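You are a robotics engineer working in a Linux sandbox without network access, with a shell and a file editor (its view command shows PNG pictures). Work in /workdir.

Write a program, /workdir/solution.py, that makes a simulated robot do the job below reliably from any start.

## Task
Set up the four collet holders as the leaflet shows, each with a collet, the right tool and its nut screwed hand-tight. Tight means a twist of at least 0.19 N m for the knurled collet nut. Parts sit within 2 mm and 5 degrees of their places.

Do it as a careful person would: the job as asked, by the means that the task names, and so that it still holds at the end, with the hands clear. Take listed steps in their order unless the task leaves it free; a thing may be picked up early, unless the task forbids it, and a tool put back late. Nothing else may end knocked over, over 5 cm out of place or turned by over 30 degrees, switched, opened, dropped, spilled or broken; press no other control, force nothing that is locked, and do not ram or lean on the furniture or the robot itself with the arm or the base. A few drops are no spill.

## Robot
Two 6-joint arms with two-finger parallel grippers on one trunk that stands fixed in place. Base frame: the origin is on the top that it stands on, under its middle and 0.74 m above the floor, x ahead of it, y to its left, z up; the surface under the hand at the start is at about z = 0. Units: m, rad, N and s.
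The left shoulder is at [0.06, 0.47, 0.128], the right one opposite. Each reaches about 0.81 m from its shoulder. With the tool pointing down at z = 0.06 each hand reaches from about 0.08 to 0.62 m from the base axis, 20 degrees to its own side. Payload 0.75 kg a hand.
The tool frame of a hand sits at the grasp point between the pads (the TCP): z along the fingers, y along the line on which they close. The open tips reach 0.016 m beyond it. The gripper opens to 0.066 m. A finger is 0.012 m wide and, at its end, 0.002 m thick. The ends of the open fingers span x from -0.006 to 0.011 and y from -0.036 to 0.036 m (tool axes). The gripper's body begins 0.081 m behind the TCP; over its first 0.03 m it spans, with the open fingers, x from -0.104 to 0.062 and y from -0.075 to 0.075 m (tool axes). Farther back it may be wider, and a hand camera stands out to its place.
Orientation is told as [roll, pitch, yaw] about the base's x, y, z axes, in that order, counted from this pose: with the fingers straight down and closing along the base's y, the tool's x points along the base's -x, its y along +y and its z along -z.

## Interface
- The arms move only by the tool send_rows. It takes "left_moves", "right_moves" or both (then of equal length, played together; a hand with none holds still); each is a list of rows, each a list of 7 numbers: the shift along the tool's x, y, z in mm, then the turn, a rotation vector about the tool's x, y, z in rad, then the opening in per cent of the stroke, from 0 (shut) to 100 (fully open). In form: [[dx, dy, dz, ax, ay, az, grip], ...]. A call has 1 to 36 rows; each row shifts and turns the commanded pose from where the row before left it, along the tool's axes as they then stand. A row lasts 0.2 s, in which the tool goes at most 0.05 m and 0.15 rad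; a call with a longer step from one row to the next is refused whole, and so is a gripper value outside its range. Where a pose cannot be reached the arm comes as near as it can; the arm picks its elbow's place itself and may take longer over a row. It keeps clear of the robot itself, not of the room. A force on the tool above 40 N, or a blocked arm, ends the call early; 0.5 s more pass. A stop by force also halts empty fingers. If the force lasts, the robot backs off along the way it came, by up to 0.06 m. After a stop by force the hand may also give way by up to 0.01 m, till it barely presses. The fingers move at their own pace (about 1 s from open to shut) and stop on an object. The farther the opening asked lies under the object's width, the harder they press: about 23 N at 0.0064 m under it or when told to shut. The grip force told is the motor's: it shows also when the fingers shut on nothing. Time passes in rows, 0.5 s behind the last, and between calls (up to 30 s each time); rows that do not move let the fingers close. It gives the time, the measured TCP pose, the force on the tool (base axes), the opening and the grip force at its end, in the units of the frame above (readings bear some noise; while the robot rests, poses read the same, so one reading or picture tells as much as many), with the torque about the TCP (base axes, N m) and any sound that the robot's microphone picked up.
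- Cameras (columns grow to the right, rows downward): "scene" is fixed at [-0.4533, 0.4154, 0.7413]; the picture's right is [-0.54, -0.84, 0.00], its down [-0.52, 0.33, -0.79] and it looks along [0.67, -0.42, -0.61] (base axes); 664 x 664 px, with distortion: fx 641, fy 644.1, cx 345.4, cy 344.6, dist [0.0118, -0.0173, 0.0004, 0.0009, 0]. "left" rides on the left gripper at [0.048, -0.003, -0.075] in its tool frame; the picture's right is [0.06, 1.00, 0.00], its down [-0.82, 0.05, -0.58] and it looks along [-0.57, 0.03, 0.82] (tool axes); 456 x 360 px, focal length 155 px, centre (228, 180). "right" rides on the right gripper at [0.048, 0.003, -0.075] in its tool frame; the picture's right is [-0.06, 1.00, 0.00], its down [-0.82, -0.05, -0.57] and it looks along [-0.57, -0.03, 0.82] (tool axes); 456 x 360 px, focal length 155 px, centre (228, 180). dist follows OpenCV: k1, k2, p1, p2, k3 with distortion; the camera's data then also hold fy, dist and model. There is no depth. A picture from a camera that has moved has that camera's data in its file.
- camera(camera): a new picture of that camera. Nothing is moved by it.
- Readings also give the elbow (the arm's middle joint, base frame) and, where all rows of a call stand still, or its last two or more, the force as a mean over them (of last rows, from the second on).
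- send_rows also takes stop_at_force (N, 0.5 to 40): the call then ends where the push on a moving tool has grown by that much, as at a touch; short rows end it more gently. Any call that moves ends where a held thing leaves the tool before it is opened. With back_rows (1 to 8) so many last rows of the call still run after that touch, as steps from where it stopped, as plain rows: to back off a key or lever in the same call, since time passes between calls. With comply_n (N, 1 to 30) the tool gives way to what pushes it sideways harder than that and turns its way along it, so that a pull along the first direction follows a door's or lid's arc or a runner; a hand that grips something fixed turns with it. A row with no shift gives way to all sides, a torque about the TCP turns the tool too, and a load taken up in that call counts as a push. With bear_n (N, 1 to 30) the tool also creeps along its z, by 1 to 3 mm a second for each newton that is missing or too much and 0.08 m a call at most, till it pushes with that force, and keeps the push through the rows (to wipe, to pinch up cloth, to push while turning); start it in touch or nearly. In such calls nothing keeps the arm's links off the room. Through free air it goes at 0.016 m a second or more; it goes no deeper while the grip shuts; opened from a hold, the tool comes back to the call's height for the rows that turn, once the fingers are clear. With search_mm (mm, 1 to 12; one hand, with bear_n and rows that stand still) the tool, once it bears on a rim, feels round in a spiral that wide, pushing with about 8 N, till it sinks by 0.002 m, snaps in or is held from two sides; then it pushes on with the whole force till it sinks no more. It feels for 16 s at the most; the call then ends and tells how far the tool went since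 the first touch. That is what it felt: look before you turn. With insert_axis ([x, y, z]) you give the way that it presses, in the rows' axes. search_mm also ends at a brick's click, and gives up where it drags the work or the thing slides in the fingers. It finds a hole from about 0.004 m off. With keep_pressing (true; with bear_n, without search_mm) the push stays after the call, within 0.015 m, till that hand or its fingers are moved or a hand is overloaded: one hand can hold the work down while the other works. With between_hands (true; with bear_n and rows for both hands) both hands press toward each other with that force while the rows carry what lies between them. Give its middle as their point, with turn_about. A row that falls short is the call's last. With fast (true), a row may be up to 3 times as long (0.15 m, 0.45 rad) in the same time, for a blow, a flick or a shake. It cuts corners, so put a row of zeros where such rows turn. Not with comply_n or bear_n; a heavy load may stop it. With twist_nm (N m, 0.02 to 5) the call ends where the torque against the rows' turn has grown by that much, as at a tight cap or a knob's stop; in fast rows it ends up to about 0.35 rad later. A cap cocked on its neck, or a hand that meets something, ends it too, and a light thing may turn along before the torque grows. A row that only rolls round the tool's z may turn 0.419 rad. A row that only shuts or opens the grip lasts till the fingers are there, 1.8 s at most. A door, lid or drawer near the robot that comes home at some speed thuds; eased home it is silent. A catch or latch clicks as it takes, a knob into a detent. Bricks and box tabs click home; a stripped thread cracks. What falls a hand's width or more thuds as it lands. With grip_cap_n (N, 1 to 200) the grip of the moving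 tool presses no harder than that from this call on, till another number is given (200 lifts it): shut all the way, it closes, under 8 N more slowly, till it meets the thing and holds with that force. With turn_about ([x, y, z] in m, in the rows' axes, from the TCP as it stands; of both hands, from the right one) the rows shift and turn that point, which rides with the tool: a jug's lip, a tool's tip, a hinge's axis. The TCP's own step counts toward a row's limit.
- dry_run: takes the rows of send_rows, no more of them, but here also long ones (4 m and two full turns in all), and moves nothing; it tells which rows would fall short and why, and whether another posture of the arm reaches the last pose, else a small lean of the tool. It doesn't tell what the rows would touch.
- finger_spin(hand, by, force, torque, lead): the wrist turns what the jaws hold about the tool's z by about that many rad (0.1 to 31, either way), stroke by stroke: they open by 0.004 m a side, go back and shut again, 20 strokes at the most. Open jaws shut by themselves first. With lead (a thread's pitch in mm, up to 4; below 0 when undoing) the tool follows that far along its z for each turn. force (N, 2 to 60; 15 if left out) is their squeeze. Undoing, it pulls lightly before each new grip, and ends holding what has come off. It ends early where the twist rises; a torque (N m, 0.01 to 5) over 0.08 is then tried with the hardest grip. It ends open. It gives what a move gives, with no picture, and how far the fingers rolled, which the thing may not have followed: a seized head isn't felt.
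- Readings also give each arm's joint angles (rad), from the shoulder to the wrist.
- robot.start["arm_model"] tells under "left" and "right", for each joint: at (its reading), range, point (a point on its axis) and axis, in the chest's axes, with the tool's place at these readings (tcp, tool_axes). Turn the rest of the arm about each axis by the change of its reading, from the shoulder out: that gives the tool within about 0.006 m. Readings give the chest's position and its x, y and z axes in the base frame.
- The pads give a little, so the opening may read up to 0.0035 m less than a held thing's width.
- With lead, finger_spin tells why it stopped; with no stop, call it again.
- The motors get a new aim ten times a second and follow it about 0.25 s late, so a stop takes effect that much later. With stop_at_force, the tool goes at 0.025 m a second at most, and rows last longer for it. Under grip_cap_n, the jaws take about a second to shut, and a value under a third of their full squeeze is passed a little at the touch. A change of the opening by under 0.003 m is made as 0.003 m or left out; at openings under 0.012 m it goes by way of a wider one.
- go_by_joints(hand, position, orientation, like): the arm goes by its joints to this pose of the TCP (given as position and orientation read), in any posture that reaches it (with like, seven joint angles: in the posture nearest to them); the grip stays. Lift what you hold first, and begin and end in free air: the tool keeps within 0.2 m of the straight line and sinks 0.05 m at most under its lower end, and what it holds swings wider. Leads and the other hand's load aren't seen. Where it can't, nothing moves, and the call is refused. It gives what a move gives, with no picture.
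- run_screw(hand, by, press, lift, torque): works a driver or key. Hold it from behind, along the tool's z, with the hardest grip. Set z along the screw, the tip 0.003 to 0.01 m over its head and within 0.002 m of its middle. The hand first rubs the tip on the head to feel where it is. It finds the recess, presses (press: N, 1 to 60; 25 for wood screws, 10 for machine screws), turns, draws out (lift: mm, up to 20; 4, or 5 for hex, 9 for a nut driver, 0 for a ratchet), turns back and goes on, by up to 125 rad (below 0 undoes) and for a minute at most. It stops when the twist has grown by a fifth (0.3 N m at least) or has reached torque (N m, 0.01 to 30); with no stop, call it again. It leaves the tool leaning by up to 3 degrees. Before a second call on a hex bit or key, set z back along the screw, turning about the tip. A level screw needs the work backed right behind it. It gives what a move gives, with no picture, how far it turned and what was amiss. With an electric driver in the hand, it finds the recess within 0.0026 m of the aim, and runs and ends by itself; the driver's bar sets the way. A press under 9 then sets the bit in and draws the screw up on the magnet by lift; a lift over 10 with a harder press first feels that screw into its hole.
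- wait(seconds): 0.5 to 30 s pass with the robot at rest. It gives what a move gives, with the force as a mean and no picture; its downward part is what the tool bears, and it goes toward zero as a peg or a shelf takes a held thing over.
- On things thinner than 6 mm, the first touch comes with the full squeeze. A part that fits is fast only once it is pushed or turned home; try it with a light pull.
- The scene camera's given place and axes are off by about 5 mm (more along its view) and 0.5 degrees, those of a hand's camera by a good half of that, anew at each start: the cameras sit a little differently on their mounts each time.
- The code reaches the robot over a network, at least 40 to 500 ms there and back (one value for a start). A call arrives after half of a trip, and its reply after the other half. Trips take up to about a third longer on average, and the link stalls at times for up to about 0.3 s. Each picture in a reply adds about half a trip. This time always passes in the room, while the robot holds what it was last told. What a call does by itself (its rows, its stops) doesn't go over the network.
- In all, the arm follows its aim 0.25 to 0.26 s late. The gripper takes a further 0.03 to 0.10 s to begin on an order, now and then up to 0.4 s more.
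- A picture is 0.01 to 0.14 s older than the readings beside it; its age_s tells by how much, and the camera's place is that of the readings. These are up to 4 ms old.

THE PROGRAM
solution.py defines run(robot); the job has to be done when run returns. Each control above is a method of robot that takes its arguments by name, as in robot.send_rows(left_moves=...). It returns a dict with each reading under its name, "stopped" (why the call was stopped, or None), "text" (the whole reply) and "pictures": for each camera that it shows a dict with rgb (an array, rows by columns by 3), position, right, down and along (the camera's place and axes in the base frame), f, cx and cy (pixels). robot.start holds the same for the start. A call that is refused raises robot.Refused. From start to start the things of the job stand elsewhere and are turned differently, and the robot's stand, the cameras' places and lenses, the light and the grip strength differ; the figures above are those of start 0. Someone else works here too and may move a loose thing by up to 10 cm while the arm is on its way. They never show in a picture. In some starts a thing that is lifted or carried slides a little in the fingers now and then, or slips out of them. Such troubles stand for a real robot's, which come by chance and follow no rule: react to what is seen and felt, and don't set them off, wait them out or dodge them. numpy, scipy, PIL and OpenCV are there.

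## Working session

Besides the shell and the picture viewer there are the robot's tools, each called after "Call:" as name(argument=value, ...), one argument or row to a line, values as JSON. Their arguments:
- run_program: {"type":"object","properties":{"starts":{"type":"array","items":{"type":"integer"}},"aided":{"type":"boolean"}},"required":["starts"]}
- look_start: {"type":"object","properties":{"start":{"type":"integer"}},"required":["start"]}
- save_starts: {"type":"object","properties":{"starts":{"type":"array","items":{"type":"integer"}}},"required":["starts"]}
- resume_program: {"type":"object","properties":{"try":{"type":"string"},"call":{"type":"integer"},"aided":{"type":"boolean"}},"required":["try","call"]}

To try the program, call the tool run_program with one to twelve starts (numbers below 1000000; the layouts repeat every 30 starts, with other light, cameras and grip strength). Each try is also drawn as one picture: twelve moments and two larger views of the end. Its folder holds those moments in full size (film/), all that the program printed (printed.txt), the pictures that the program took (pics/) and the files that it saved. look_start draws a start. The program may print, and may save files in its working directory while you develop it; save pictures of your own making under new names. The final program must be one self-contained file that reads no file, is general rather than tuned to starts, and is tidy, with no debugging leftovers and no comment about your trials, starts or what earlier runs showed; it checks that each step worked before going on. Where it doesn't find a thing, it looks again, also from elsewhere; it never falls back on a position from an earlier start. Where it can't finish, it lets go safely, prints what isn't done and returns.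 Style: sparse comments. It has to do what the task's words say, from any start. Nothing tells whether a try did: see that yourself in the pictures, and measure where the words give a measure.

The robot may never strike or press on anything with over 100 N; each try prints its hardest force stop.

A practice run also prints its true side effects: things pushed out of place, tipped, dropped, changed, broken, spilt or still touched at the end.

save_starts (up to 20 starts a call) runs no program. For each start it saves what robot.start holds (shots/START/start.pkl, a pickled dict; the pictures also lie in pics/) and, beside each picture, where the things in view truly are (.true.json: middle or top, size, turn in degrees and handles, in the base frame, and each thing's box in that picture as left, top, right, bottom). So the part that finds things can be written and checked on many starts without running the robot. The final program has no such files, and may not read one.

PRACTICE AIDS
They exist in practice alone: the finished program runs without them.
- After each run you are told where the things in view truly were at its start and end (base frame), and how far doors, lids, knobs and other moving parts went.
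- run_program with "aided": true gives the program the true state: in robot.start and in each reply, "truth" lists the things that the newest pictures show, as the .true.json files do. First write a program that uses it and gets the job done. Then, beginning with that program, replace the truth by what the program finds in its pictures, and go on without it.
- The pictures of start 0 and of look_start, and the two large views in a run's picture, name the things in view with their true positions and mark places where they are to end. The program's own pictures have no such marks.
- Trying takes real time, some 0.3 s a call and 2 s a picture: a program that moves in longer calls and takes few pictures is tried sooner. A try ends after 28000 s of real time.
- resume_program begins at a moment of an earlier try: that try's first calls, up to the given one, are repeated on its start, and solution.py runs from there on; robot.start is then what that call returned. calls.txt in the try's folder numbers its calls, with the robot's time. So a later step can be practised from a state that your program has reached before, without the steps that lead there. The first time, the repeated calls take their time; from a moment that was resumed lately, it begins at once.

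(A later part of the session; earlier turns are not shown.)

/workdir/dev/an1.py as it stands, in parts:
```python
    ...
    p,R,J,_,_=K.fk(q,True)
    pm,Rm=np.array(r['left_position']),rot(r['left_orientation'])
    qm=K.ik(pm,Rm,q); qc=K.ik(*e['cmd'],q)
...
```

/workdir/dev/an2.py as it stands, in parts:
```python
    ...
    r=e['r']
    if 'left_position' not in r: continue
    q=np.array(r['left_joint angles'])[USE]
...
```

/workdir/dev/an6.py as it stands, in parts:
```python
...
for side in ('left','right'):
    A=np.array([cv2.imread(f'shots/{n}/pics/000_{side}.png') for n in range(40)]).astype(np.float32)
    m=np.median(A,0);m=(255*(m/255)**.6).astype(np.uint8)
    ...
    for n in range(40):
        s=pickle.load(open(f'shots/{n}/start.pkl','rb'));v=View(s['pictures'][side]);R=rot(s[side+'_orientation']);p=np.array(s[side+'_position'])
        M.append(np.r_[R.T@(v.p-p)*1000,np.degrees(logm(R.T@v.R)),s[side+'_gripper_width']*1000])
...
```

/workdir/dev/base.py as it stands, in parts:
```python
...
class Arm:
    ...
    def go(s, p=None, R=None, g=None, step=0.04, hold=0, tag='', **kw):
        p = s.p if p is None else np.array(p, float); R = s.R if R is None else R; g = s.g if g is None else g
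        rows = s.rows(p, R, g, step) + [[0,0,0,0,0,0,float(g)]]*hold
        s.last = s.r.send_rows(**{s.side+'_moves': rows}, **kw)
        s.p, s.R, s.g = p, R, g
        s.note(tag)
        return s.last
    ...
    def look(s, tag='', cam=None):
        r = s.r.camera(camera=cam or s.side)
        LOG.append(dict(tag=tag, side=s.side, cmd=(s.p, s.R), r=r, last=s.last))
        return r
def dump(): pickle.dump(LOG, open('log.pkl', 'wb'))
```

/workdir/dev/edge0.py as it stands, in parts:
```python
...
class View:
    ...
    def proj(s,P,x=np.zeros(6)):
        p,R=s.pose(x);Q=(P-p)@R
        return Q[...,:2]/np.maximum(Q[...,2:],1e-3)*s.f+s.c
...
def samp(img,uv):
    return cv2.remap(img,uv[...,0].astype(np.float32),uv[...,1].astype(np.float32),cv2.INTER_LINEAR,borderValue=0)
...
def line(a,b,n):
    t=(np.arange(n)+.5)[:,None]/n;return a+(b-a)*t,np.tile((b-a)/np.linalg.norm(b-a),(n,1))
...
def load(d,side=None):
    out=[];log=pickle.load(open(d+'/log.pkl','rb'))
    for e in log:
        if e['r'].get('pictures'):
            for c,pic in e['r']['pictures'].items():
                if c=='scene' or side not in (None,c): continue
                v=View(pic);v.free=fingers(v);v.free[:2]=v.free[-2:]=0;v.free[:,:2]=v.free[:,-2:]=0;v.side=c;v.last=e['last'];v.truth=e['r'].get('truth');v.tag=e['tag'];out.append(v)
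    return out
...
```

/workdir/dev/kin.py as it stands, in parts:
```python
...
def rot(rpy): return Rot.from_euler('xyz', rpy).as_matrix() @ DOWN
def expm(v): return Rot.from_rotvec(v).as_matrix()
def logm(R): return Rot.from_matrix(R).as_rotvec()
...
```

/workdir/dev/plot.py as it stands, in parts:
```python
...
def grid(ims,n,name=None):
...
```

View /workdir/v/a.png

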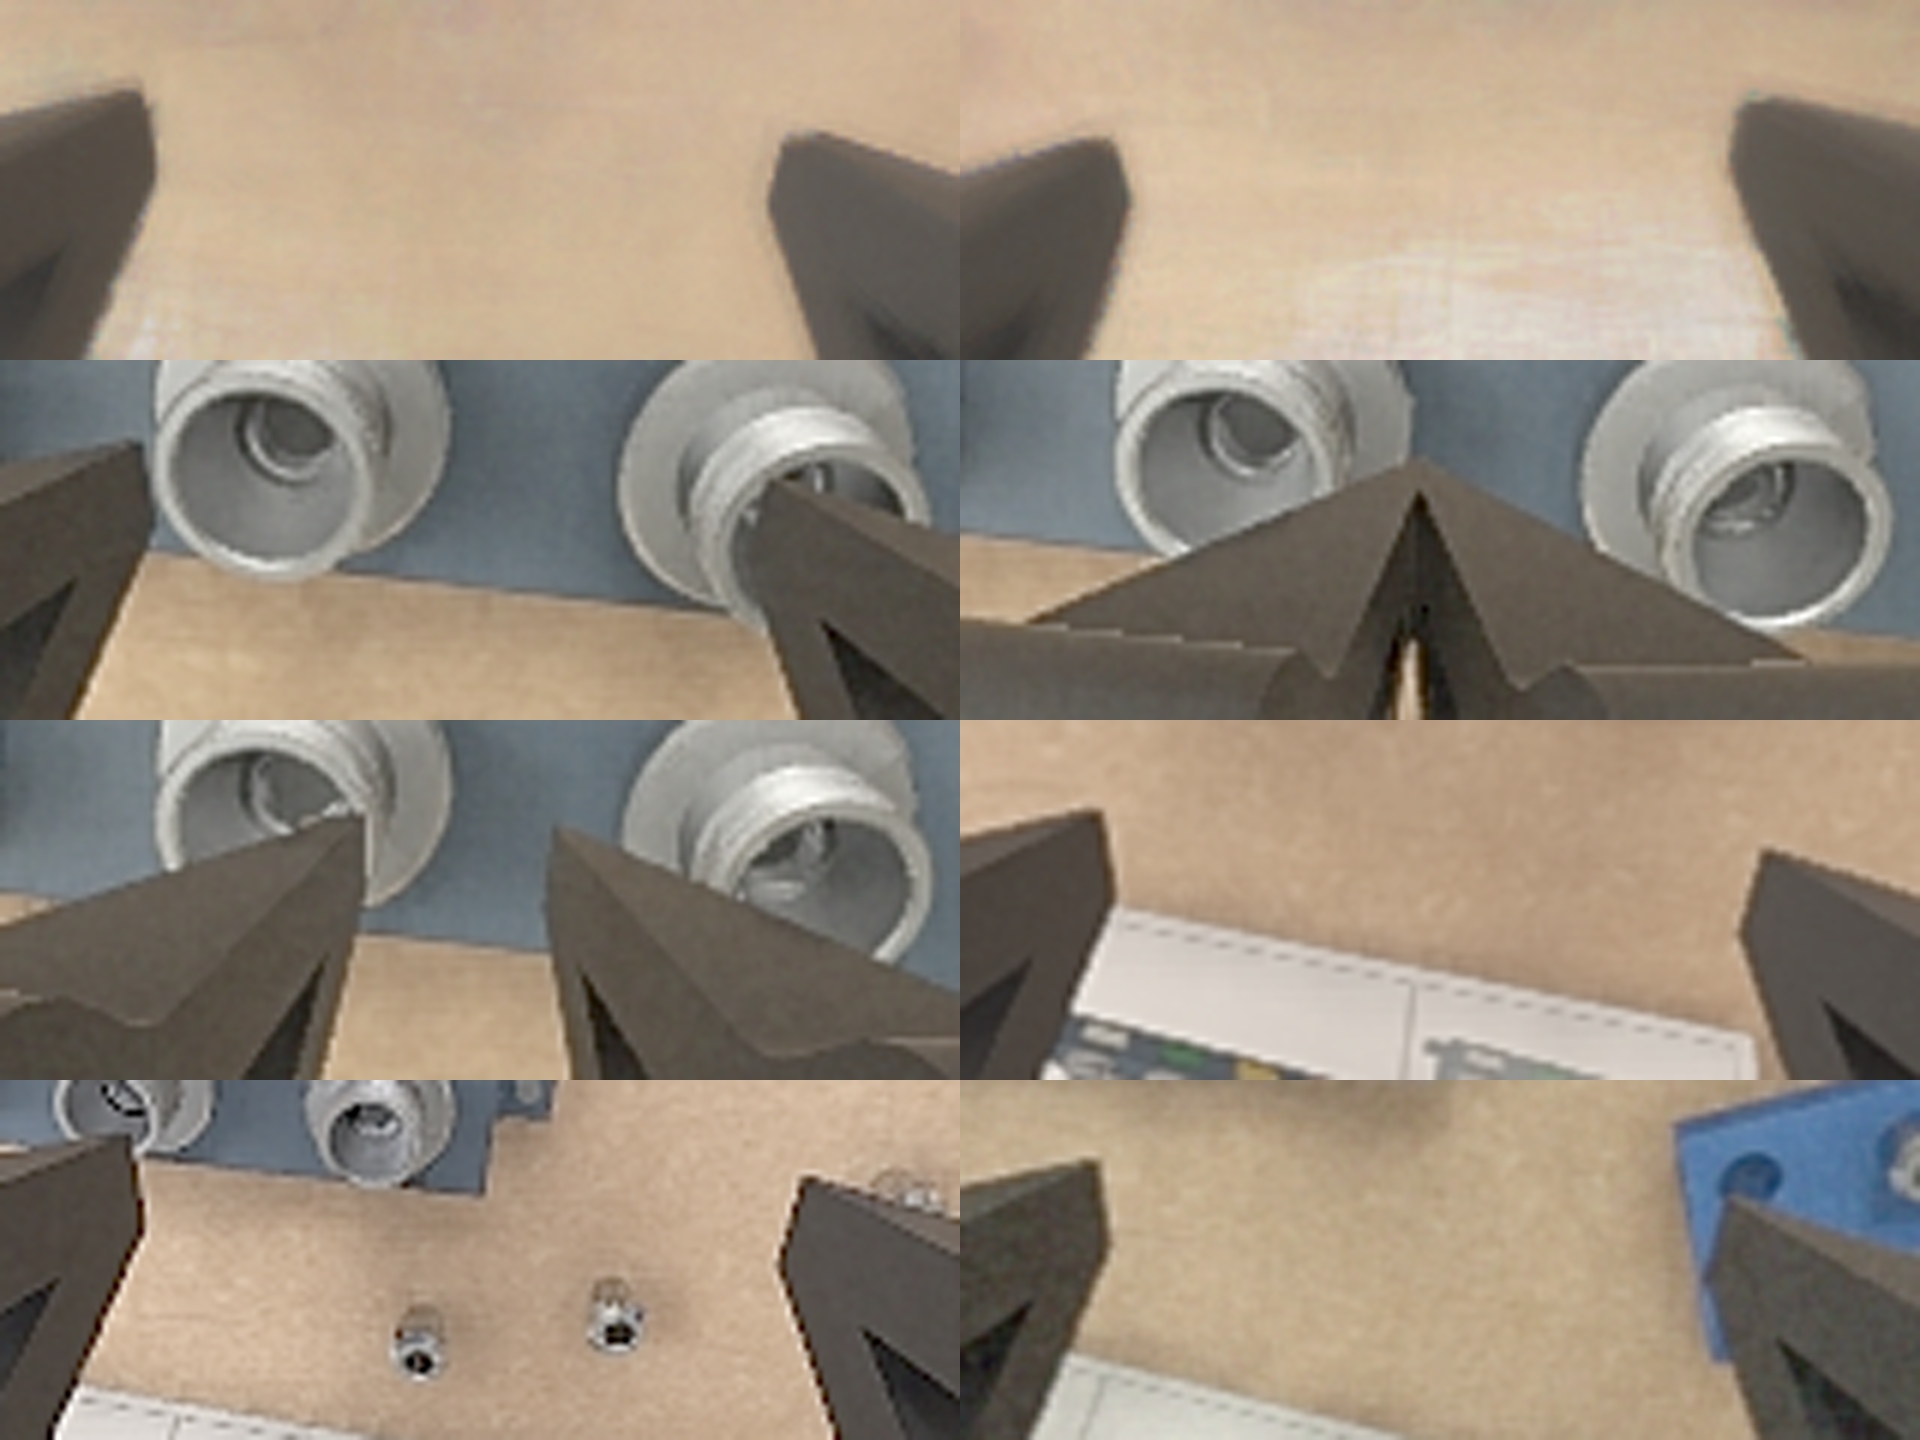

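```bash
cd /workdir; cat > dev/an7.py <<'EOF'
from edge0 import *
V=load('runs/005_start0','left')
for v in V[:22:3]:
    l=v.last;R=rot(l['left_orientation']);p=np.array(l['left_position']);print((R.T@(v.p-p)*1000).round(2),np.degrees(logm(R.T@v.R)).round(2))
ims=[]
for side in ('left','right'):
    A=np.array([cv2.imread(f'shots/{n}/pics/000_{side}.png') for n in range(40)]).astype(np.float32)
    m=np.median(A,0);m=(255*(m/255)**.5).astype(np.float32)
    M=[]
    for n in range(40):
        s=pickle.load(open(f'shots/{n}/start.pkl','rb'));v=View(s['pictures'][side]);R=rot(s[side+'_orientation']);p=np.array(s[side+'_position'])
        M.append(np.r_[R.T@(v.p-p),logm(R.T@v.R)])
    print((np.array(M)[:12,:3]*1000).round(1).T)
    M=np.mean(M,0);v.p=M[:3];v.R=expm(M[3:])
    for y in (-.033,.033):
        X,Z=np.meshgrid(np.arange(-40,30,.15),np.arange(-60,25,.15))
        im=samp(m,v.proj(np.dstack([X/1000,0*X+y,Z/1000]))).astype(np.uint8)
        for g in range(-60,30,10):
            k=int((g+60)/.15);cv2.line(im,(0,k),(500,k),(0,0,255) if g==0 else (200,200,0));cv2.putText(im,str(g),(0,k),0,.4,(0,0,255))
            k=int((g+40)/.15);cv2.line(im,(k,0),(k,600),(0,0,255) if g==0 else (200,200,0));cv2.putText(im,str(g),(k,10),0,.4,(0,0,255))
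        ims.append(im)
grid(ims,4,'v/a.png')
EOF
python3 dev/an7.py
```

```text
[ 47.61  -3.68 -74.33] [-28.11 -26.4   83.66]
[ 47.94  -3.77 -74.32] [-28.12 -26.54  83.67]
[ 47.74  -3.61 -74.15] [-28.09 -26.54  83.61]
[ 48.24  -3.01 -74.14] [-28.08 -26.39  83.65]
[ 47.35  -3.75 -74.23] [-28.18 -26.37  83.56]
[ 47.75  -3.44 -74.63] [-28.07 -26.46  83.6 ]
[ 47.53  -3.48 -74.05] [-28.13 -26.49  83.58]
[ 47.72  -3.62 -74.16] [-28.12 -26.48  83.66]
[[ 48.   47.8  47.   48.5  47.4  47.3  46.9  47.8  47.7  48.1  47.3  47.2]
 [ -3.8  -3.6  -3.3  -2.4  -2.   -2.4  -2.7  -3.8  -2.4  -2.4  -3.1  -3.5]
 [-74.2 -74.4 -74.1 -74.2 -74.1 -74.8 -74.3 -74.1 -74.4 -74.3 -74.3 -74.6]]
[[ 48.   47.9  47.6  47.4  47.1  47.5  47.6  48.   47.4  47.3  47.9  47.9]
 [  3.2   3.3   2.5   3.2   3.    2.5   2.7   2.8   3.1   3.2   2.7   2.8]
 [-75.4 -75.3 -75.5 -75.6 -75.5 -75.3 -75.4 -75.6 -75.4 -75.6 -75.3 -75.3]]
```

View /workdir/v/a.png

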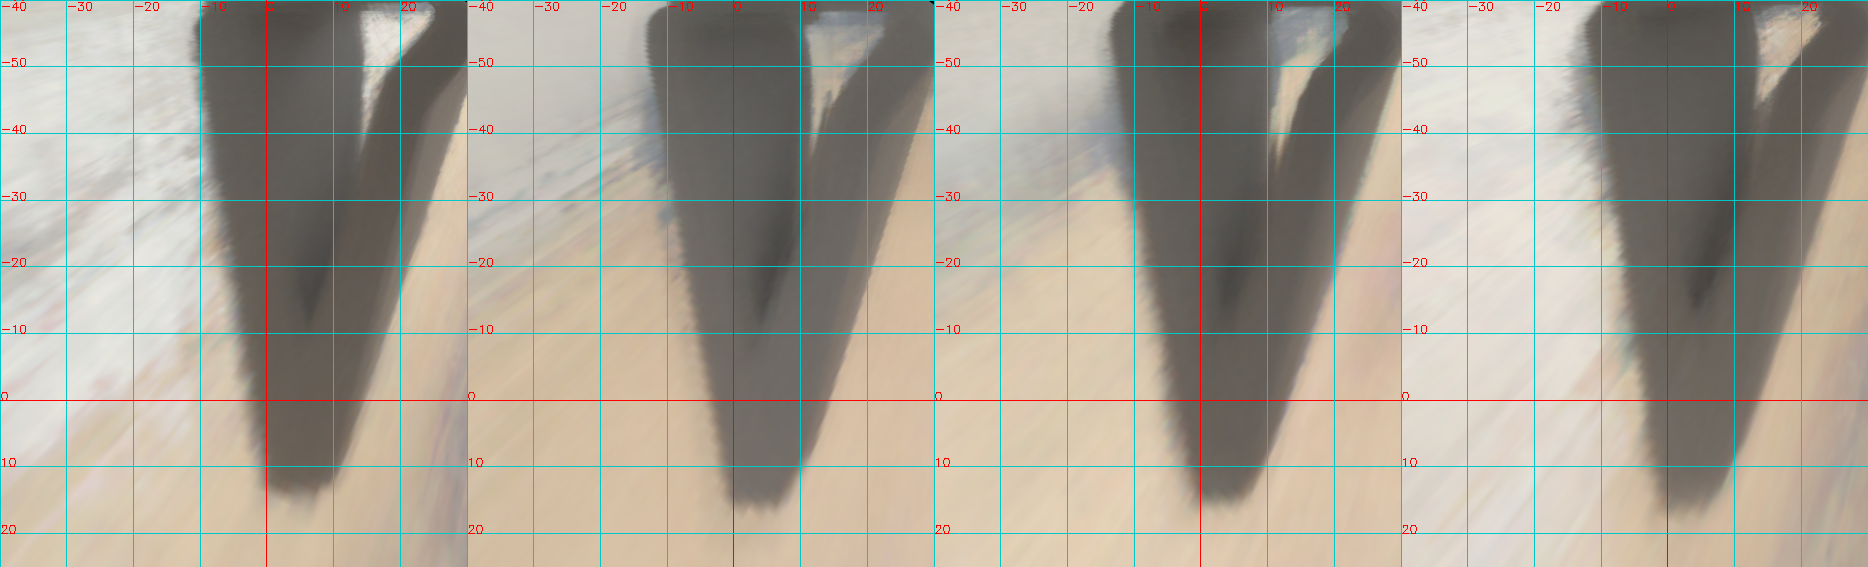

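```bash
cd /workdir; (cat dev/kin.py; cat dev/base.py) > solution.py; cat >> solution.py <<'EOF'
def run(robot):
    import builtins
    builtins.print = lambda *a, **k: None
    L, R = Arm(robot, 'left'), Arm(robot, 'right')
    R.go([0.3,-0.42,0.27]); 
    for A, s in ((L, 1), (R, -1)):
        poses = [(0.32,0.13,0.24,0,0,0),(0.30,0.07,0.16,0,0,-.5),(0.30,0.14,0.15,0,0,.5),(0.17,0.12,0.24,0,0,0),(0.22,0.16,0.25,0,0,-1.57),(0.24,0.33,0.25,0,0,-1.57)]
        for x,y,z,a,b,c in poses:
            A.go([x,s*y,z], rot([a*s,b,c*s]), hold=1); A.look()
        A.go([0.3,s*0.42,0.27], rot([0,0,0]))
    dump()
EOF
cat > dev/quiet.txt <<'EOF'
EOF
```

```text
(no output)
```

Call:
run_program(
  starts=[61,62,63,64,66,67,68,70,71,78,84,86],
  aided=true,
)

```text
start 61: the program ran to its end; ended at 47 s after 27 calls; force stops 0; side effects: none; picture: runs/006_start61/film.png
truly, at the start (base frame, m): collet middle [0.139, 0.319, 0.027], turned -62.0 degrees; spot drill middle [0.192, -0.245, 0.043], turned -99.0 degrees; collet middle [0.279, 0.241, 0.017], turned -35.0 degrees; twist drill middle [0.13, -0.289, 0.05], turned -59.0 degrees; collet middle [0.186, 0.193, 0.017], turned 121.0 degrees; countersink middle [0.184, -0.298, 0.044], turned -19.0 degrees; collet middle [0.264, 0.173, 0.017], turned -84.0 degrees; reamer middle [0.139, -0.236, 0.048], turned 21.0 degrees; knurled collet nut middle [0.152, 0.085, 0.012], turned 177.0 degrees; knurled collet nut middle [0.056, 0.099, 0.012], turned -91.0 degrees; knurled collet nut middle [0.155, -0.039, 0.012], turned -17.0 degrees; knurled collet nut middle [-0.028, -0.103, 0.012], turned -78.0 degrees; collet block middle [0.176, 0.308, 0.01], turned -62.0 degrees; tool block middle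 [0.161, -0.267, 0.016], turned -99.0 degrees; leaflet middle [0.492, -0.101, 0.133], turned -100.0 degrees
truly, at the end (base frame, m): collet middle [0.139, 0.319, 0.027], turned -62.0 degrees; spot drill middle [0.192, -0.245, 0.043], turned -99.0 degrees; collet middle [0.279, 0.241, 0.017], turned -35.0 degrees; twist drill middle [0.13, -0.289, 0.05], turned -59.0 degrees; collet middle [0.186, 0.193, 0.017], turned 121.0 degrees; countersink middle [0.184, -0.298, 0.044], turned -19.0 degrees; collet middle [0.264, 0.173, 0.017], turned -84.0 degrees; reamer middle [0.139, -0.236, 0.048], turned 21.0 degrees; knurled collet nut middle [0.152, 0.085, 0.012], turned 177.0 degrees; knurled collet nut middle [0.056, 0.099, 0.012], turned -91.0 degrees; knurled collet nut middle [0.155, -0.039, 0.012], turned -17.0 degrees; knurled collet nut middle [-0.028, -0.103, 0.012], turned -78.0 degrees; collet block middle [0.176, 0.308, 0.01], turned -62.0 degrees; tool block middle [0.161, -0.267, 0.016], turned -99.0 degrees; leaflet middle [0.492, -0.101, 0.133], turned -100.0 degrees

start 62: the program ran to its end; ended at 44 s after 27 calls; force stops 0; side effects: none; picture: runs/006_start62/film.png
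truly, at the start (base frame, m): collet middle [0.323, 0.363, 0.027], turned -53.0 degrees; spot drill middle [0.287, -0.189, 0.043], turned -70.0 degrees; collet middle [0.179, 0.285, 0.017], turned -55.0 degrees; twist drill middle [0.255, -0.258, 0.05], turned -30.0 degrees; collet middle [0.367, 0.395, 0.027], turned -19.0 degrees; countersink middle [0.306, -0.239, 0.044], turned 10.0 degrees; collet middle [0.399, 0.352, 0.027], turned -2.0 degrees; reamer middle [0.236, -0.207, 0.048], turned 50.0 degrees; knurled collet nut middle [0.182, 0.131, 0.012], turned 85.0 degrees; knurled collet nut middle [0.07, 0.135, 0.012], turned 145.0 degrees; knurled collet nut middle [0.163, 0.037, 0.012], turned -26.0 degrees; knurled collet nut middle [0.107, -0.045, 0.012], turned -89.0 degrees; collet block middle [0.361, 0.357, 0.01], turned -53.0 degrees; tool block middle [0.271, -0.223, 0.016], turned -70.0 degrees
truly, at the end (base frame, m): collet middle [0.323, 0.363, 0.027], turned -53.0 degrees; spot drill middle [0.287, -0.189, 0.043], turned -70.0 degrees; collet middle [0.179, 0.285, 0.017], turned -55.0 degrees; twist drill middle [0.255, -0.258, 0.05], turned -30.0 degrees; collet middle [0.367, 0.395, 0.027], turned -19.0 degrees; countersink middle [0.306, -0.239, 0.044], turned 10.0 degrees; collet middle [0.399, 0.352, 0.027], turned -2.0 degrees; reamer middle [0.236, -0.207, 0.048], turned 50.0 degrees; knurled collet nut middle [0.182, 0.131, 0.012], turned 85.0 degrees; knurled collet nut middle [0.07, 0.135, 0.012], turned 145.0 degrees; knurled collet nut middle [0.163, 0.037, 0.012], turned -26.0 degrees; knurled collet nut middle [0.107, -0.045, 0.012], turned -89.0 degrees; collet block middle [0.361, 0.357, 0.01], turned -53.0 degrees;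 tool block middle [0.271, -0.223, 0.016], turned -70.0 degrees

start 63: the program ran to its end; ended at 35 s after 27 calls; force stops 0; side effects: none; picture: runs/006_start63/film.png
truly, at the start (base frame, m): collet middle [0.264, 0.244, 0.027], turned -84.0 degrees; spot drill middle [0.347, -0.33, 0.043], turned -86.0 degrees; collet middle [0.235, 0.189, 0.017], turned 138.0 degrees; twist drill middle [0.298, -0.388, 0.05], turned -46.0 degrees; collet middle [0.165, 0.267, 0.017], turned -71.0 degrees; countersink middle [0.352, -0.384, 0.044], turned -6.0 degrees; collet middle [0.324, 0.196, 0.027], turned -33.0 degrees; reamer middle [0.294, -0.334, 0.048], turned 34.0 degrees; knurled collet nut middle [0.143, 0.097, 0.012], turned -119.0 degrees; knurled collet nut middle [0.178, -0.038, 0.012], turned -121.0 degrees; knurled collet nut middle [0.138, -0.11, 0.012], turned -174.0 degrees; knurled collet nut middle [0.171, -0.212, 0.012], turned -99.0 degrees; collet block middle [0.294, 0.22, 0.01], turned -84.0 degrees; leaflet middle [0.554, 0.044, 0.133], turned -101.0 degrees; tool block middle [0.323, -0.359, 0.016], turned -86.0 degrees
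truly, at the end (base frame, m): collet middle [0.264, 0.244, 0.027], turned -84.0 degrees; spot drill middle [0.347, -0.33, 0.043], turned -86.0 degrees; collet middle [0.235, 0.189, 0.017], turned 138.0 degrees; twist drill middle [0.298, -0.388, 0.05], turned -46.0 degrees; collet middle [0.165, 0.267, 0.017], turned -71.0 degrees; countersink middle [0.352, -0.384, 0.044], turned -6.0 degrees; collet middle [0.324, 0.196, 0.027], turned -33.0 degrees; reamer middle [0.294, -0.334, 0.048], turned 34.0 degrees; knurled collet nut middle [0.143, 0.097, 0.012], turned -119.0 degrees; knurled collet nut middle [0.178, -0.038, 0.012], turned -121.0 degrees; knurled collet nut middle [0.138, -0.11, 0.012], turned -174.0 degrees; knurled collet nut middle [0.171, -0.212, 0.012], turned -99.0 degrees; tool block middle [0.323, -0.359, 0.016], turned -86.0 degrees; collet block middle [0.294, 0.22, 0.01], turned -84.0 degrees

start 64: the program ran to its end; ended at 41 s after 27 calls; force stops 0; side effects: none; picture: runs/006_start64/film.png
truly, at the start (base frame, m): collet middle [0.266, 0.348, 0.017], turned -157.0 degrees; spot drill middle [0.153, -0.188, 0.043], turned -64.0 degrees; collet middle [0.139, 0.203, 0.017], turned -150.0 degrees; twist drill middle [0.128, -0.26, 0.05], turned -24.0 degrees; collet middle [0.341, 0.377, 0.017], turned -46.0 degrees; countersink middle [0.176, -0.236, 0.044], turned 16.0 degrees; collet middle [0.431, 0.294, 0.017], turned 92.0 degrees; reamer middle [0.104, -0.212, 0.048], turned 56.0 degrees; knurled collet nut middle [0.137, 0.13, 0.012], turned -173.0 degrees; knurled collet nut middle [0.204, 0.108, 0.012], turned -169.0 degrees; knurled collet nut middle [0.113, 0.047, 0.012], turned 1.0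 degrees; knurled collet nut middle [0.072, -0.076, 0.012], turned 94.0 degrees; collet block middle [0.205, 0.335, 0.01], turned -85.0 degrees; tool block middle [0.14, -0.224, 0.016], turned -64.0 degrees; leaflet middle [0.51, 0.029, 0.133], turned -100.0 degrees
truly, at the end (base frame, m): collet middle [0.266, 0.348, 0.017], turned -157.0 degrees; spot drill middle [0.153, -0.188, 0.043], turned -64.0 degrees; collet middle [0.139, 0.203, 0.017], turned -150.0 degrees; twist drill middle [0.128, -0.26, 0.05], turned -24.0 degrees; collet middle [0.341, 0.377, 0.017], turned -46.0 degrees; countersink middle [0.176, -0.236, 0.044], turned 16.0 degrees; collet middle [0.431, 0.294, 0.017], turned 92.0 degrees; reamer middle [0.104, -0.212, 0.048], turned 56.0 degrees; knurled collet nut middle [0.137, 0.13, 0.012], turned -173.0 degrees; knurled collet nut middle [0.204, 0.108, 0.012], turned -169.0 degrees; knurled collet nut middle [0.113, 0.047, 0.012], turned 1.0 degrees; knurled collet nut middle [0.072, -0.076, 0.012], turned 94.0 degrees; collet block middle [0.205, 0.335, 0.01], turned -85.0 degrees; tool block middle [0.14, -0.224, 0.016], turned -64.0 degrees

start 66: the program ran to its end; ended at 35 s after 27 calls; force stops 0; side effects: none; picture: runs/006_start66/film.png
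truly, at the start (base frame, m): collet middle [0.108, 0.279, 0.027], turned -88.0 degrees; spot drill middle [0.251, -0.264, 0.043], turned -100.0 degrees; collet middle [-0.056, 0.165, 0.017], turned 88.0 degrees; twist drill middle [0.188, -0.307, 0.05], turned -60.0 degrees; collet middle [0.337, 0.194, 0.017], turned 72.0 degrees; countersink middle [0.241, -0.317, 0.044], turned -20.0 degrees; collet middle [0.164, 0.227, 0.027], turned -37.0 degrees; reamer middle [0.198, -0.254, 0.048], turned 20.0 degrees; knurled collet nut middle [-0.02, 0.092, 0.012], turned 97.0 degrees; knurled collet nut middle [0.105, 0.026, 0.012], turned -64.0 degrees; knurled collet nut middle [0.02, -0.112, 0.012], turned 117.0 degrees; knurled collet nut middle [0.052, -0.2, 0.012], turned -151.0 degrees; leaflet middle [0.462, -0.1, 0.133], turned -102.0 degrees; collet block middle [0.136, 0.253, 0.01], turned -88.0 degrees; tool block middle [0.22, -0.285, 0.016], turned -100.0 degrees
truly, at the end (base frame, m): collet middle [0.108, 0.279, 0.027], turned -88.0 degrees; spot drill middle [0.251, -0.264, 0.043], turned -100.0 degrees; collet middle [-0.056, 0.165, 0.017], turned 88.0 degrees; twist drill middle [0.188, -0.307, 0.05], turned -60.0 degrees; collet middle [0.337, 0.194, 0.017], turned 72.0 degrees; countersink middle [0.241, -0.317, 0.044], turned -20.0 degrees; collet middle [0.164, 0.227, 0.027], turned -37.0 degrees; reamer middle [0.198, -0.254, 0.048], turned 20.0 degrees; knurled collet nut middle [-0.02, 0.092, 0.012], turned 97.0 degrees; knurled collet nut middle [0.105, 0.026, 0.012], turned -64.0 degrees; knurled collet nut middle [0.02, -0.112, 0.012], turned 117.0 degrees; knurled collet nut middle [0.052, -0.2, 0.012], turned -151.0 degrees;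 tool block middle [0.22, -0.285, 0.016], turned -100.0 degrees; collet block middle [0.136, 0.253, 0.01], turned -88.0 degrees; leaflet middle [0.462, -0.1, 0.133], turned -102.0 degrees

start 67: the program ran to its end; ended at 41 s after 27 calls; force stops 0; side effects: none; picture: runs/006_start67/film.png
truly, at the start (base frame, m): collet middle [0.36, 0.274, 0.017], turned 29.0 degrees; spot drill middle [0.419, -0.292, 0.043], turned -75.0 degrees; collet middle [0.172, 0.172, 0.027], turned -80.0 degrees; twist drill middle [0.381, -0.358, 0.05], turned -35.0 degrees; collet middle [0.423, 0.172, 0.017], turned 161.0 degrees; collet middle [0.447, 0.091, 0.017], turned -67.0 degrees; reamer middle [0.367, -0.306, 0.048], turned 45.0 degrees; knurled collet nut middle [0.196, 0.081, 0.012], turned 160.0 degrees; knurled collet nut middle [0.199, 0.007, 0.012], turned 123.0 degrees; knurled collet nut middle [0.2, -0.074, 0.012], turned -46.0 degrees; knurled collet nut middle [0.236, -0.214, 0.012], turned 133.0 degrees; collet block middle [0.202, 0.196, 0.01], turned -97.0 degrees; tool block middle [0.4, -0.325, 0.016], turned -75.0 degrees; leaflet middle [0.607, 0.039, 0.133], turned -96.0 degrees
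truly, at the end (base frame, m): collet middle [0.36, 0.274, 0.017], turned 29.0 degrees; spot drill middle [0.419, -0.292, 0.043], turned -75.0 degrees; collet middle [0.172, 0.172, 0.027], turned -80.0 degrees; twist drill middle [0.381, -0.358, 0.05], turned -35.0 degrees; collet middle [0.423, 0.172, 0.017], turned 161.0 degrees; countersink middle [0.433, -0.344, 0.044], turned 5.0 degrees; collet middle [0.447, 0.091, 0.017], turned -67.0 degrees; reamer middle [0.367, -0.306, 0.048], turned 45.0 degrees; knurled collet nut middle [0.196, 0.081, 0.012], turned 160.0 degrees; knurled collet nut middle [0.199, 0.007, 0.012], turned 123.0 degrees; knurled collet nut middle [0.2, -0.074, 0.012], turned -46.0 degrees; knurled collet nut middle [0.236, -0.214, 0.012], turned 133.0 degrees; tool block middle [0.4, -0.325, 0.016], turned -75.0 degrees; collet block middle [0.202, 0.196, 0.01], turned -97.0 degrees

start 68: the program ran to its end; ended at 38 s after 27 calls; force stops 0; side effects: none; picture: runs/006_start68/film.png
truly, at the start (base frame, m): collet middle [0.237, 0.365, 0.017], turned 156.0 degrees; spot drill middle [0.366, -0.297, 0.043], turned -82.0 degrees; collet middle [0.291, 0.192, 0.017], turned 31.0 degrees; twist drill middle [0.32, -0.358, 0.05], turned -42.0 degrees; collet middle [0.427, 0.265, 0.017], turned 169.0 degrees; countersink middle [0.374, -0.35, 0.044], turned -2.0 degrees; collet middle [0.242, 0.2, 0.017], turned 66.0 degrees; reamer middle [0.313, -0.304, 0.048], turned 38.0 degrees; knurled collet nut middle [0.191, 0.097, 0.012], turned -55.0 degrees; knurled collet nut middle [0.194, 0.003, 0.012], turned -98.0 degrees; knurled collet nut middle [0.192, -0.145, 0.012], turned -56.0 degrees; knurled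 collet nut middle [0.386, -0.217, 0.012], turned -78.0 degrees; collet block middle [0.294, 0.309, 0.01], turned -94.0 degrees; leaflet middle [0.587, -0.015, 0.133], turned -96.0 degrees; tool block middle [0.343, -0.327, 0.016], turned -82.0 degrees
truly, at the end (base frame, m): collet middle [0.237, 0.365, 0.017], turned 156.0 degrees; spot drill middle [0.366, -0.297, 0.043], turned -82.0 degrees; collet middle [0.291, 0.192, 0.017], turned 31.0 degrees; twist drill middle [0.32, -0.358, 0.05], turned -42.0 degrees; collet middle [0.427, 0.265, 0.017], turned 169.0 degrees; countersink middle [0.374, -0.35, 0.044], turned -2.0 degrees; collet middle [0.242, 0.2, 0.017], turned 66.0 degrees; reamer middle [0.313, -0.304, 0.048], turned 38.0 degrees; knurled collet nut middle [0.191, 0.097, 0.012], turned -55.0 degrees; knurled collet nut middle [0.194, 0.003, 0.012], turned -98.0 degrees; knurled collet nut middle [0.192, -0.145, 0.012], turned -56.0 degrees; knurled collet nut middle [0.386, -0.217, 0.012], turned -78.0 degrees; tool block middle [0.343, -0.327, 0.016], turned -82.0 degrees; collet block middle [0.294, 0.309, 0.01], turned -94.0 degrees

start 70: the program ran to its end; ended at 35 s after 27 calls; force stops 0; side effects: none; picture: runs/006_start70/film.png
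truly, at the start (base frame, m): collet middle [0.103, 0.107, 0.017], turned -66.0 degrees; spot drill middle [0.342, -0.384, 0.043], turned -114.0 degrees; collet middle [0.126, 0.031, 0.017], turned 152.0 degrees; twist drill middle [0.271, -0.412, 0.05], turned -74.0 degrees; collet middle [0.452, 0.114, 0.017], turned -149.0 degrees; countersink middle [0.32, -0.434, 0.044], turned -34.0 degrees; collet middle [0.327, 0.153, 0.027], turned -39.0 degrees; reamer middle [0.293, -0.362, 0.048], turned 6.0 degrees; knurled collet nut middle [0.245, 0.037, 0.012], turned 32.0 degrees; knurled collet nut middle [0.162, -0.046, 0.012], turned -75.0 degrees; knurled collet nut middle [0.211, -0.161, 0.012], turned 180.0 degrees; knurled collet nut middle [0.256, -0.248, 0.012], turned 71.0 degrees; collet block middle [0.3, 0.18, 0.01], turned -90.0 degrees; leaflet middle [0.535, -0.195, 0.133], turned -104.0 degrees; tool block middle [0.307, -0.398, 0.016], turned -114.0 degrees
truly, at the end (base frame, m): collet middle [0.103, 0.107, 0.017], turned -66.0 degrees; spot drill middle [0.342, -0.384, 0.043], turned -114.0 degrees; collet middle [0.126, 0.031, 0.017], turned 152.0 degrees; twist drill middle [0.271, -0.412, 0.05], turned -74.0 degrees; collet middle [0.452, 0.114, 0.017], turned -149.0 degrees; countersink middle [0.32, -0.434, 0.044], turned -34.0 degrees; collet middle [0.327, 0.153, 0.027], turned -39.0 degrees; reamer middle [0.293, -0.362, 0.048], turned 6.0 degrees; knurled collet nut middle [0.245, 0.037, 0.012], turned 32.0 degrees; knurled collet nut middle [0.162, -0.046, 0.012], turned -75.0 degrees; knurled collet nut middle [0.211, -0.161, 0.012], turned 180.0 degrees; knurled collet nut middle [0.256, -0.248, 0.012], turned 71.0 degrees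; tool block middle [0.307, -0.398, 0.016], turned -114.0 degrees; collet block middle [0.3, 0.18, 0.01], turned -90.0 degrees; leaflet middle [0.535, -0.195, 0.133], turned -104.0 degrees

start 71: the program ran to its end; ended at 46 s after 27 calls; force stops 0; side effects: none; picture: runs/006_start71/film.png
truly, at the start (base frame, m): collet middle [0.376, 0.277, 0.027], turned -68.0 degrees; spot drill middle [0.385, -0.33, 0.043], turned -125.0 degrees; collet middle [0.225, 0.089, 0.017], turned 177.0 degrees; twist drill middle [0.31, -0.344, 0.05], turned -85.0 degrees; collet middle [0.426, 0.297, 0.027], turned -34.0 degrees; countersink middle [0.355, -0.375, 0.044], turned -45.0 degrees; collet middle [0.447, 0.247, 0.027], turned -17.0 degrees; reamer middle [0.341, -0.3, 0.048], turned -5.0 degrees; knurled collet nut middle [0.246, 0.016, 0.012], turned 80.0 degrees; knurled collet nut middle [0.164, -0.039, 0.012], turned 108.0 degrees; knurled collet nut middle [0.259, -0.078, 0.012], turned -179.0 degrees; knurled collet nut middle [0.169, -0.155, 0.012], turned -122.0 degrees; collet block middle [0.412, 0.262, 0.01], turned -68.0 degrees; tool block middle [0.348, -0.337, 0.016], turned -125.0 degrees; leaflet middle [0.63, 0.023, 0.133], turned -99.0 degrees
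truly, at the end (base frame, m): collet middle [0.376, 0.277, 0.027], turned -68.0 degrees; spot drill middle [0.385, -0.33, 0.043], turned -125.0 degrees; collet middle [0.225, 0.089, 0.017], turned 177.0 degrees; twist drill middle [0.31, -0.344, 0.05], turned -85.0 degrees; collet middle [0.426, 0.297, 0.027], turned -34.0 degrees; countersink middle [0.355, -0.375, 0.044], turned -45.0 degrees; collet middle [0.447, 0.247, 0.027], turned -17.0 degrees; reamer middle [0.341, -0.3, 0.048], turned -5.0 degrees; knurled collet nut middle [0.246, 0.016, 0.012], turned 80.0 degrees; knurled collet nut middle [0.164, -0.039, 0.012], turned 108.0 degrees; knurled collet nut middle [0.259, -0.078, 0.012], turned -179.0 degrees; knurled collet nut middle [0.169, -0.155, 0.012], turned -122.0 degrees; tool block middle [0.348, -0.337, 0.016], turned -125.0 degrees; collet block middle [0.412, 0.262, 0.01], turned -68.0 degrees

start 78: the program ran to its end; ended at 37 s after 27 calls; force stops 0; side effects: none; picture: runs/006_start78/film.png
truly, at the start (base frame, m): collet middle [0.31, 0.329, 0.017], turned -138.0 degrees; spot drill middle [0.168, -0.249, 0.043], turned -98.0 degrees; collet middle [0.102, 0.133, 0.017], turned 22.0 degrees; twist drill middle [0.107, -0.295, 0.05], turned -58.0 degrees; collet middle [0.189, 0.318, 0.017], turned 52.0 degrees; countersink middle [0.161, -0.302, 0.044], turned -18.0 degrees; collet middle [0.345, 0.228, 0.017], turned -132.0 degrees; reamer middle [0.115, -0.241, 0.048], turned 22.0 degrees; knurled collet nut middle [0.203, 0.1, 0.012], turned -74.0 degrees; knurled collet nut middle [0.069, -0.085, 0.012], turned -111.0 degrees; knurled collet nut middle [0.201, -0.002, 0.012], turned 72.0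 degrees; knurled collet nut middle [0.147, -0.079, 0.012], turned -122.0 degrees; leaflet middle [0.485, 0.047, 0.133], turned -91.0 degrees; collet block middle [0.25, 0.23, 0.01], turned -90.0 degrees; tool block middle [0.138, -0.272, 0.016], turned -98.0 degrees
truly, at the end (base frame, m): collet middle [0.31, 0.329, 0.017], turned -138.0 degrees; spot drill middle [0.168, -0.249, 0.043], turned -98.0 degrees; collet middle [0.102, 0.133, 0.017], turned 22.0 degrees; twist drill middle [0.107, -0.295, 0.05], turned -58.0 degrees; collet middle [0.189, 0.318, 0.017], turned 52.0 degrees; countersink middle [0.161, -0.302, 0.044], turned -18.0 degrees; collet middle [0.345, 0.228, 0.017], turned -132.0 degrees; reamer middle [0.115, -0.241, 0.048], turned 22.0 degrees; knurled collet nut middle [0.203, 0.1, 0.012], turned -74.0 degrees; knurled collet nut middle [0.069, -0.085, 0.012], turned -111.0 degrees; knurled collet nut middle [0.201, -0.002, 0.012], turned 72.0 degrees; knurled collet nut middle [0.147, -0.079, 0.012], turned -122.0 degrees; collet block middle [0.25, 0.23, 0.01], turned -90.0 degrees; tool block middle [0.138, -0.272, 0.016], turned -98.0 degrees

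start 84: the program ran to its end; ended at 38 s after 27 calls; force stops 0; side effects: none; picture: runs/006_start84/film.png
truly, at the start (base frame, m): collet middle [0.104, 0.324, 0.017], turned 113.0 degrees; spot drill middle [0.291, -0.285, 0.043], turned -84.0 degrees; collet middle [0.271, 0.182, 0.027], turned -73.0 degrees; twist drill middle [0.244, -0.344, 0.05], turned -44.0 degrees; collet middle [0.431, 0.212, 0.017], turned -154.0 degrees; countersink middle [0.297, -0.339, 0.044], turned -4.0 degrees; collet middle [0.387, 0.184, 0.011], turned 57.0 degrees; reamer middle [0.238, -0.291, 0.048], turned 36.0 degrees; knurled collet nut middle [0.196, 0.075, 0.012], turned -156.0 degrees; knurled collet nut middle [0.121, 0.053, 0.012], turned -55.0 degrees; knurled collet nut middle [0.097, -0.06, 0.012], turned 121.0 degrees; knurled collet nut middle [0.134, -0.183, 0.012], turned 44.0 degrees; leaflet middle [0.546, -0.083, 0.133], turned -89.0 degrees; collet block middle [0.298, 0.209, 0.01], turned -90.0 degrees; tool block middle [0.268, -0.315, 0.016], turned -84.0 degrees
truly, at the end (base frame, m): collet middle [0.104, 0.324, 0.017], turned 113.0 degrees; spot drill middle [0.291, -0.285, 0.043], turned -84.0 degrees; collet middle [0.271, 0.182, 0.027], turned -73.0 degrees; twist drill middle [0.244, -0.344, 0.05], turned -44.0 degrees; collet middle [0.431, 0.212, 0.017], turned -154.0 degrees; countersink middle [0.297, -0.339, 0.044], turned -4.0 degrees; collet middle [0.387, 0.184, 0.011], turned 57.0 degrees; reamer middle [0.238, -0.291, 0.048], turned 36.0 degrees; knurled collet nut middle [0.196, 0.075, 0.012], turned -156.0 degrees; knurled collet nut middle [0.121, 0.053, 0.012], turned -55.0 degrees; knurled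 collet nut middle [0.097, -0.06, 0.012], turned 121.0 degrees; knurled collet nut middle [0.134, -0.183, 0.012], turned 44.0 degrees; tool block middle [0.268, -0.315, 0.016], turned -84.0 degrees; collet block middle [0.298, 0.209, 0.01], turned -90.0 degrees

start 86: the program ran to its end; ended at 36 s after 27 calls; force stops 0; side effects: none; picture: runs/006_start86/film.png
truly, at the start (base frame, m): collet middle [0.335, 0.272, 0.027], turned -98.0 degrees; spot drill middle [0.254, -0.298, 0.043], turned -79.0 degrees; collet middle [0.327, 0.219, 0.027], turned -81.0 degrees; twist drill middle [0.211, -0.361, 0.05], turned -39.0 degrees; collet middle [0.218, 0.184, 0.017], turned 85.0 degrees; countersink middle [0.264, -0.351, 0.044], turned 1.0 degrees; collet middle [0.381, 0.211, 0.027], turned -47.0 degrees; reamer middle [0.201, -0.308, 0.048], turned 41.0 degrees; knurled collet nut middle [0.098, 0.107, 0.012], turned -31.0 degrees; knurled collet nut middle [0.208, 0.107, 0.012], turned -122.0 degrees; knurled collet nut middle [0.131, -0.106, 0.012], turned -27.0 degrees; knurled collet nut middle [0.197, -0.159, 0.012], turned -1.0 degrees; leaflet middle [0.449, -0.164, 0.133], turned -87.0 degrees; collet block middle [0.358, 0.241, 0.01], turned -98.0 degrees; tool block middle [0.232, -0.33, 0.016], turned -79.0 degrees
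truly, at the end (base frame, m): collet middle [0.335, 0.272, 0.027], turned -98.0 degrees; spot drill middle [0.254, -0.298, 0.043], turned -79.0 degrees; collet middle [0.327, 0.219, 0.027], turned -81.0 degrees; twist drill middle [0.211, -0.361, 0.05], turned -39.0 degrees; collet middle [0.218, 0.184, 0.017], turned 85.0 degrees; countersink middle [0.264, -0.351, 0.044], turned 1.0 degrees; collet middle [0.381, 0.211, 0.027], turned -47.0 degrees; reamer middle [0.201, -0.308, 0.048], turned 41.0 degrees; knurled collet nut middle [0.098, 0.107, 0.012], turned -31.0 degrees; knurled collet nut middle [0.208, 0.107, 0.012], turned -122.0 degrees; knurled collet nut middle [0.131, -0.106, 0.012], turned -27.0 degrees; knurled collet nut middle [0.197, -0.159, 0.012], turned -1.0 degrees; tool block middle [0.232, -0.33, 0.016], turned -79.0 degrees; collet block middle [0.358, 0.241, 0.01], turned -98.0 degrees; leaflet middle [0.449, -0.164, 0.133], turned -87.0 degrees
```

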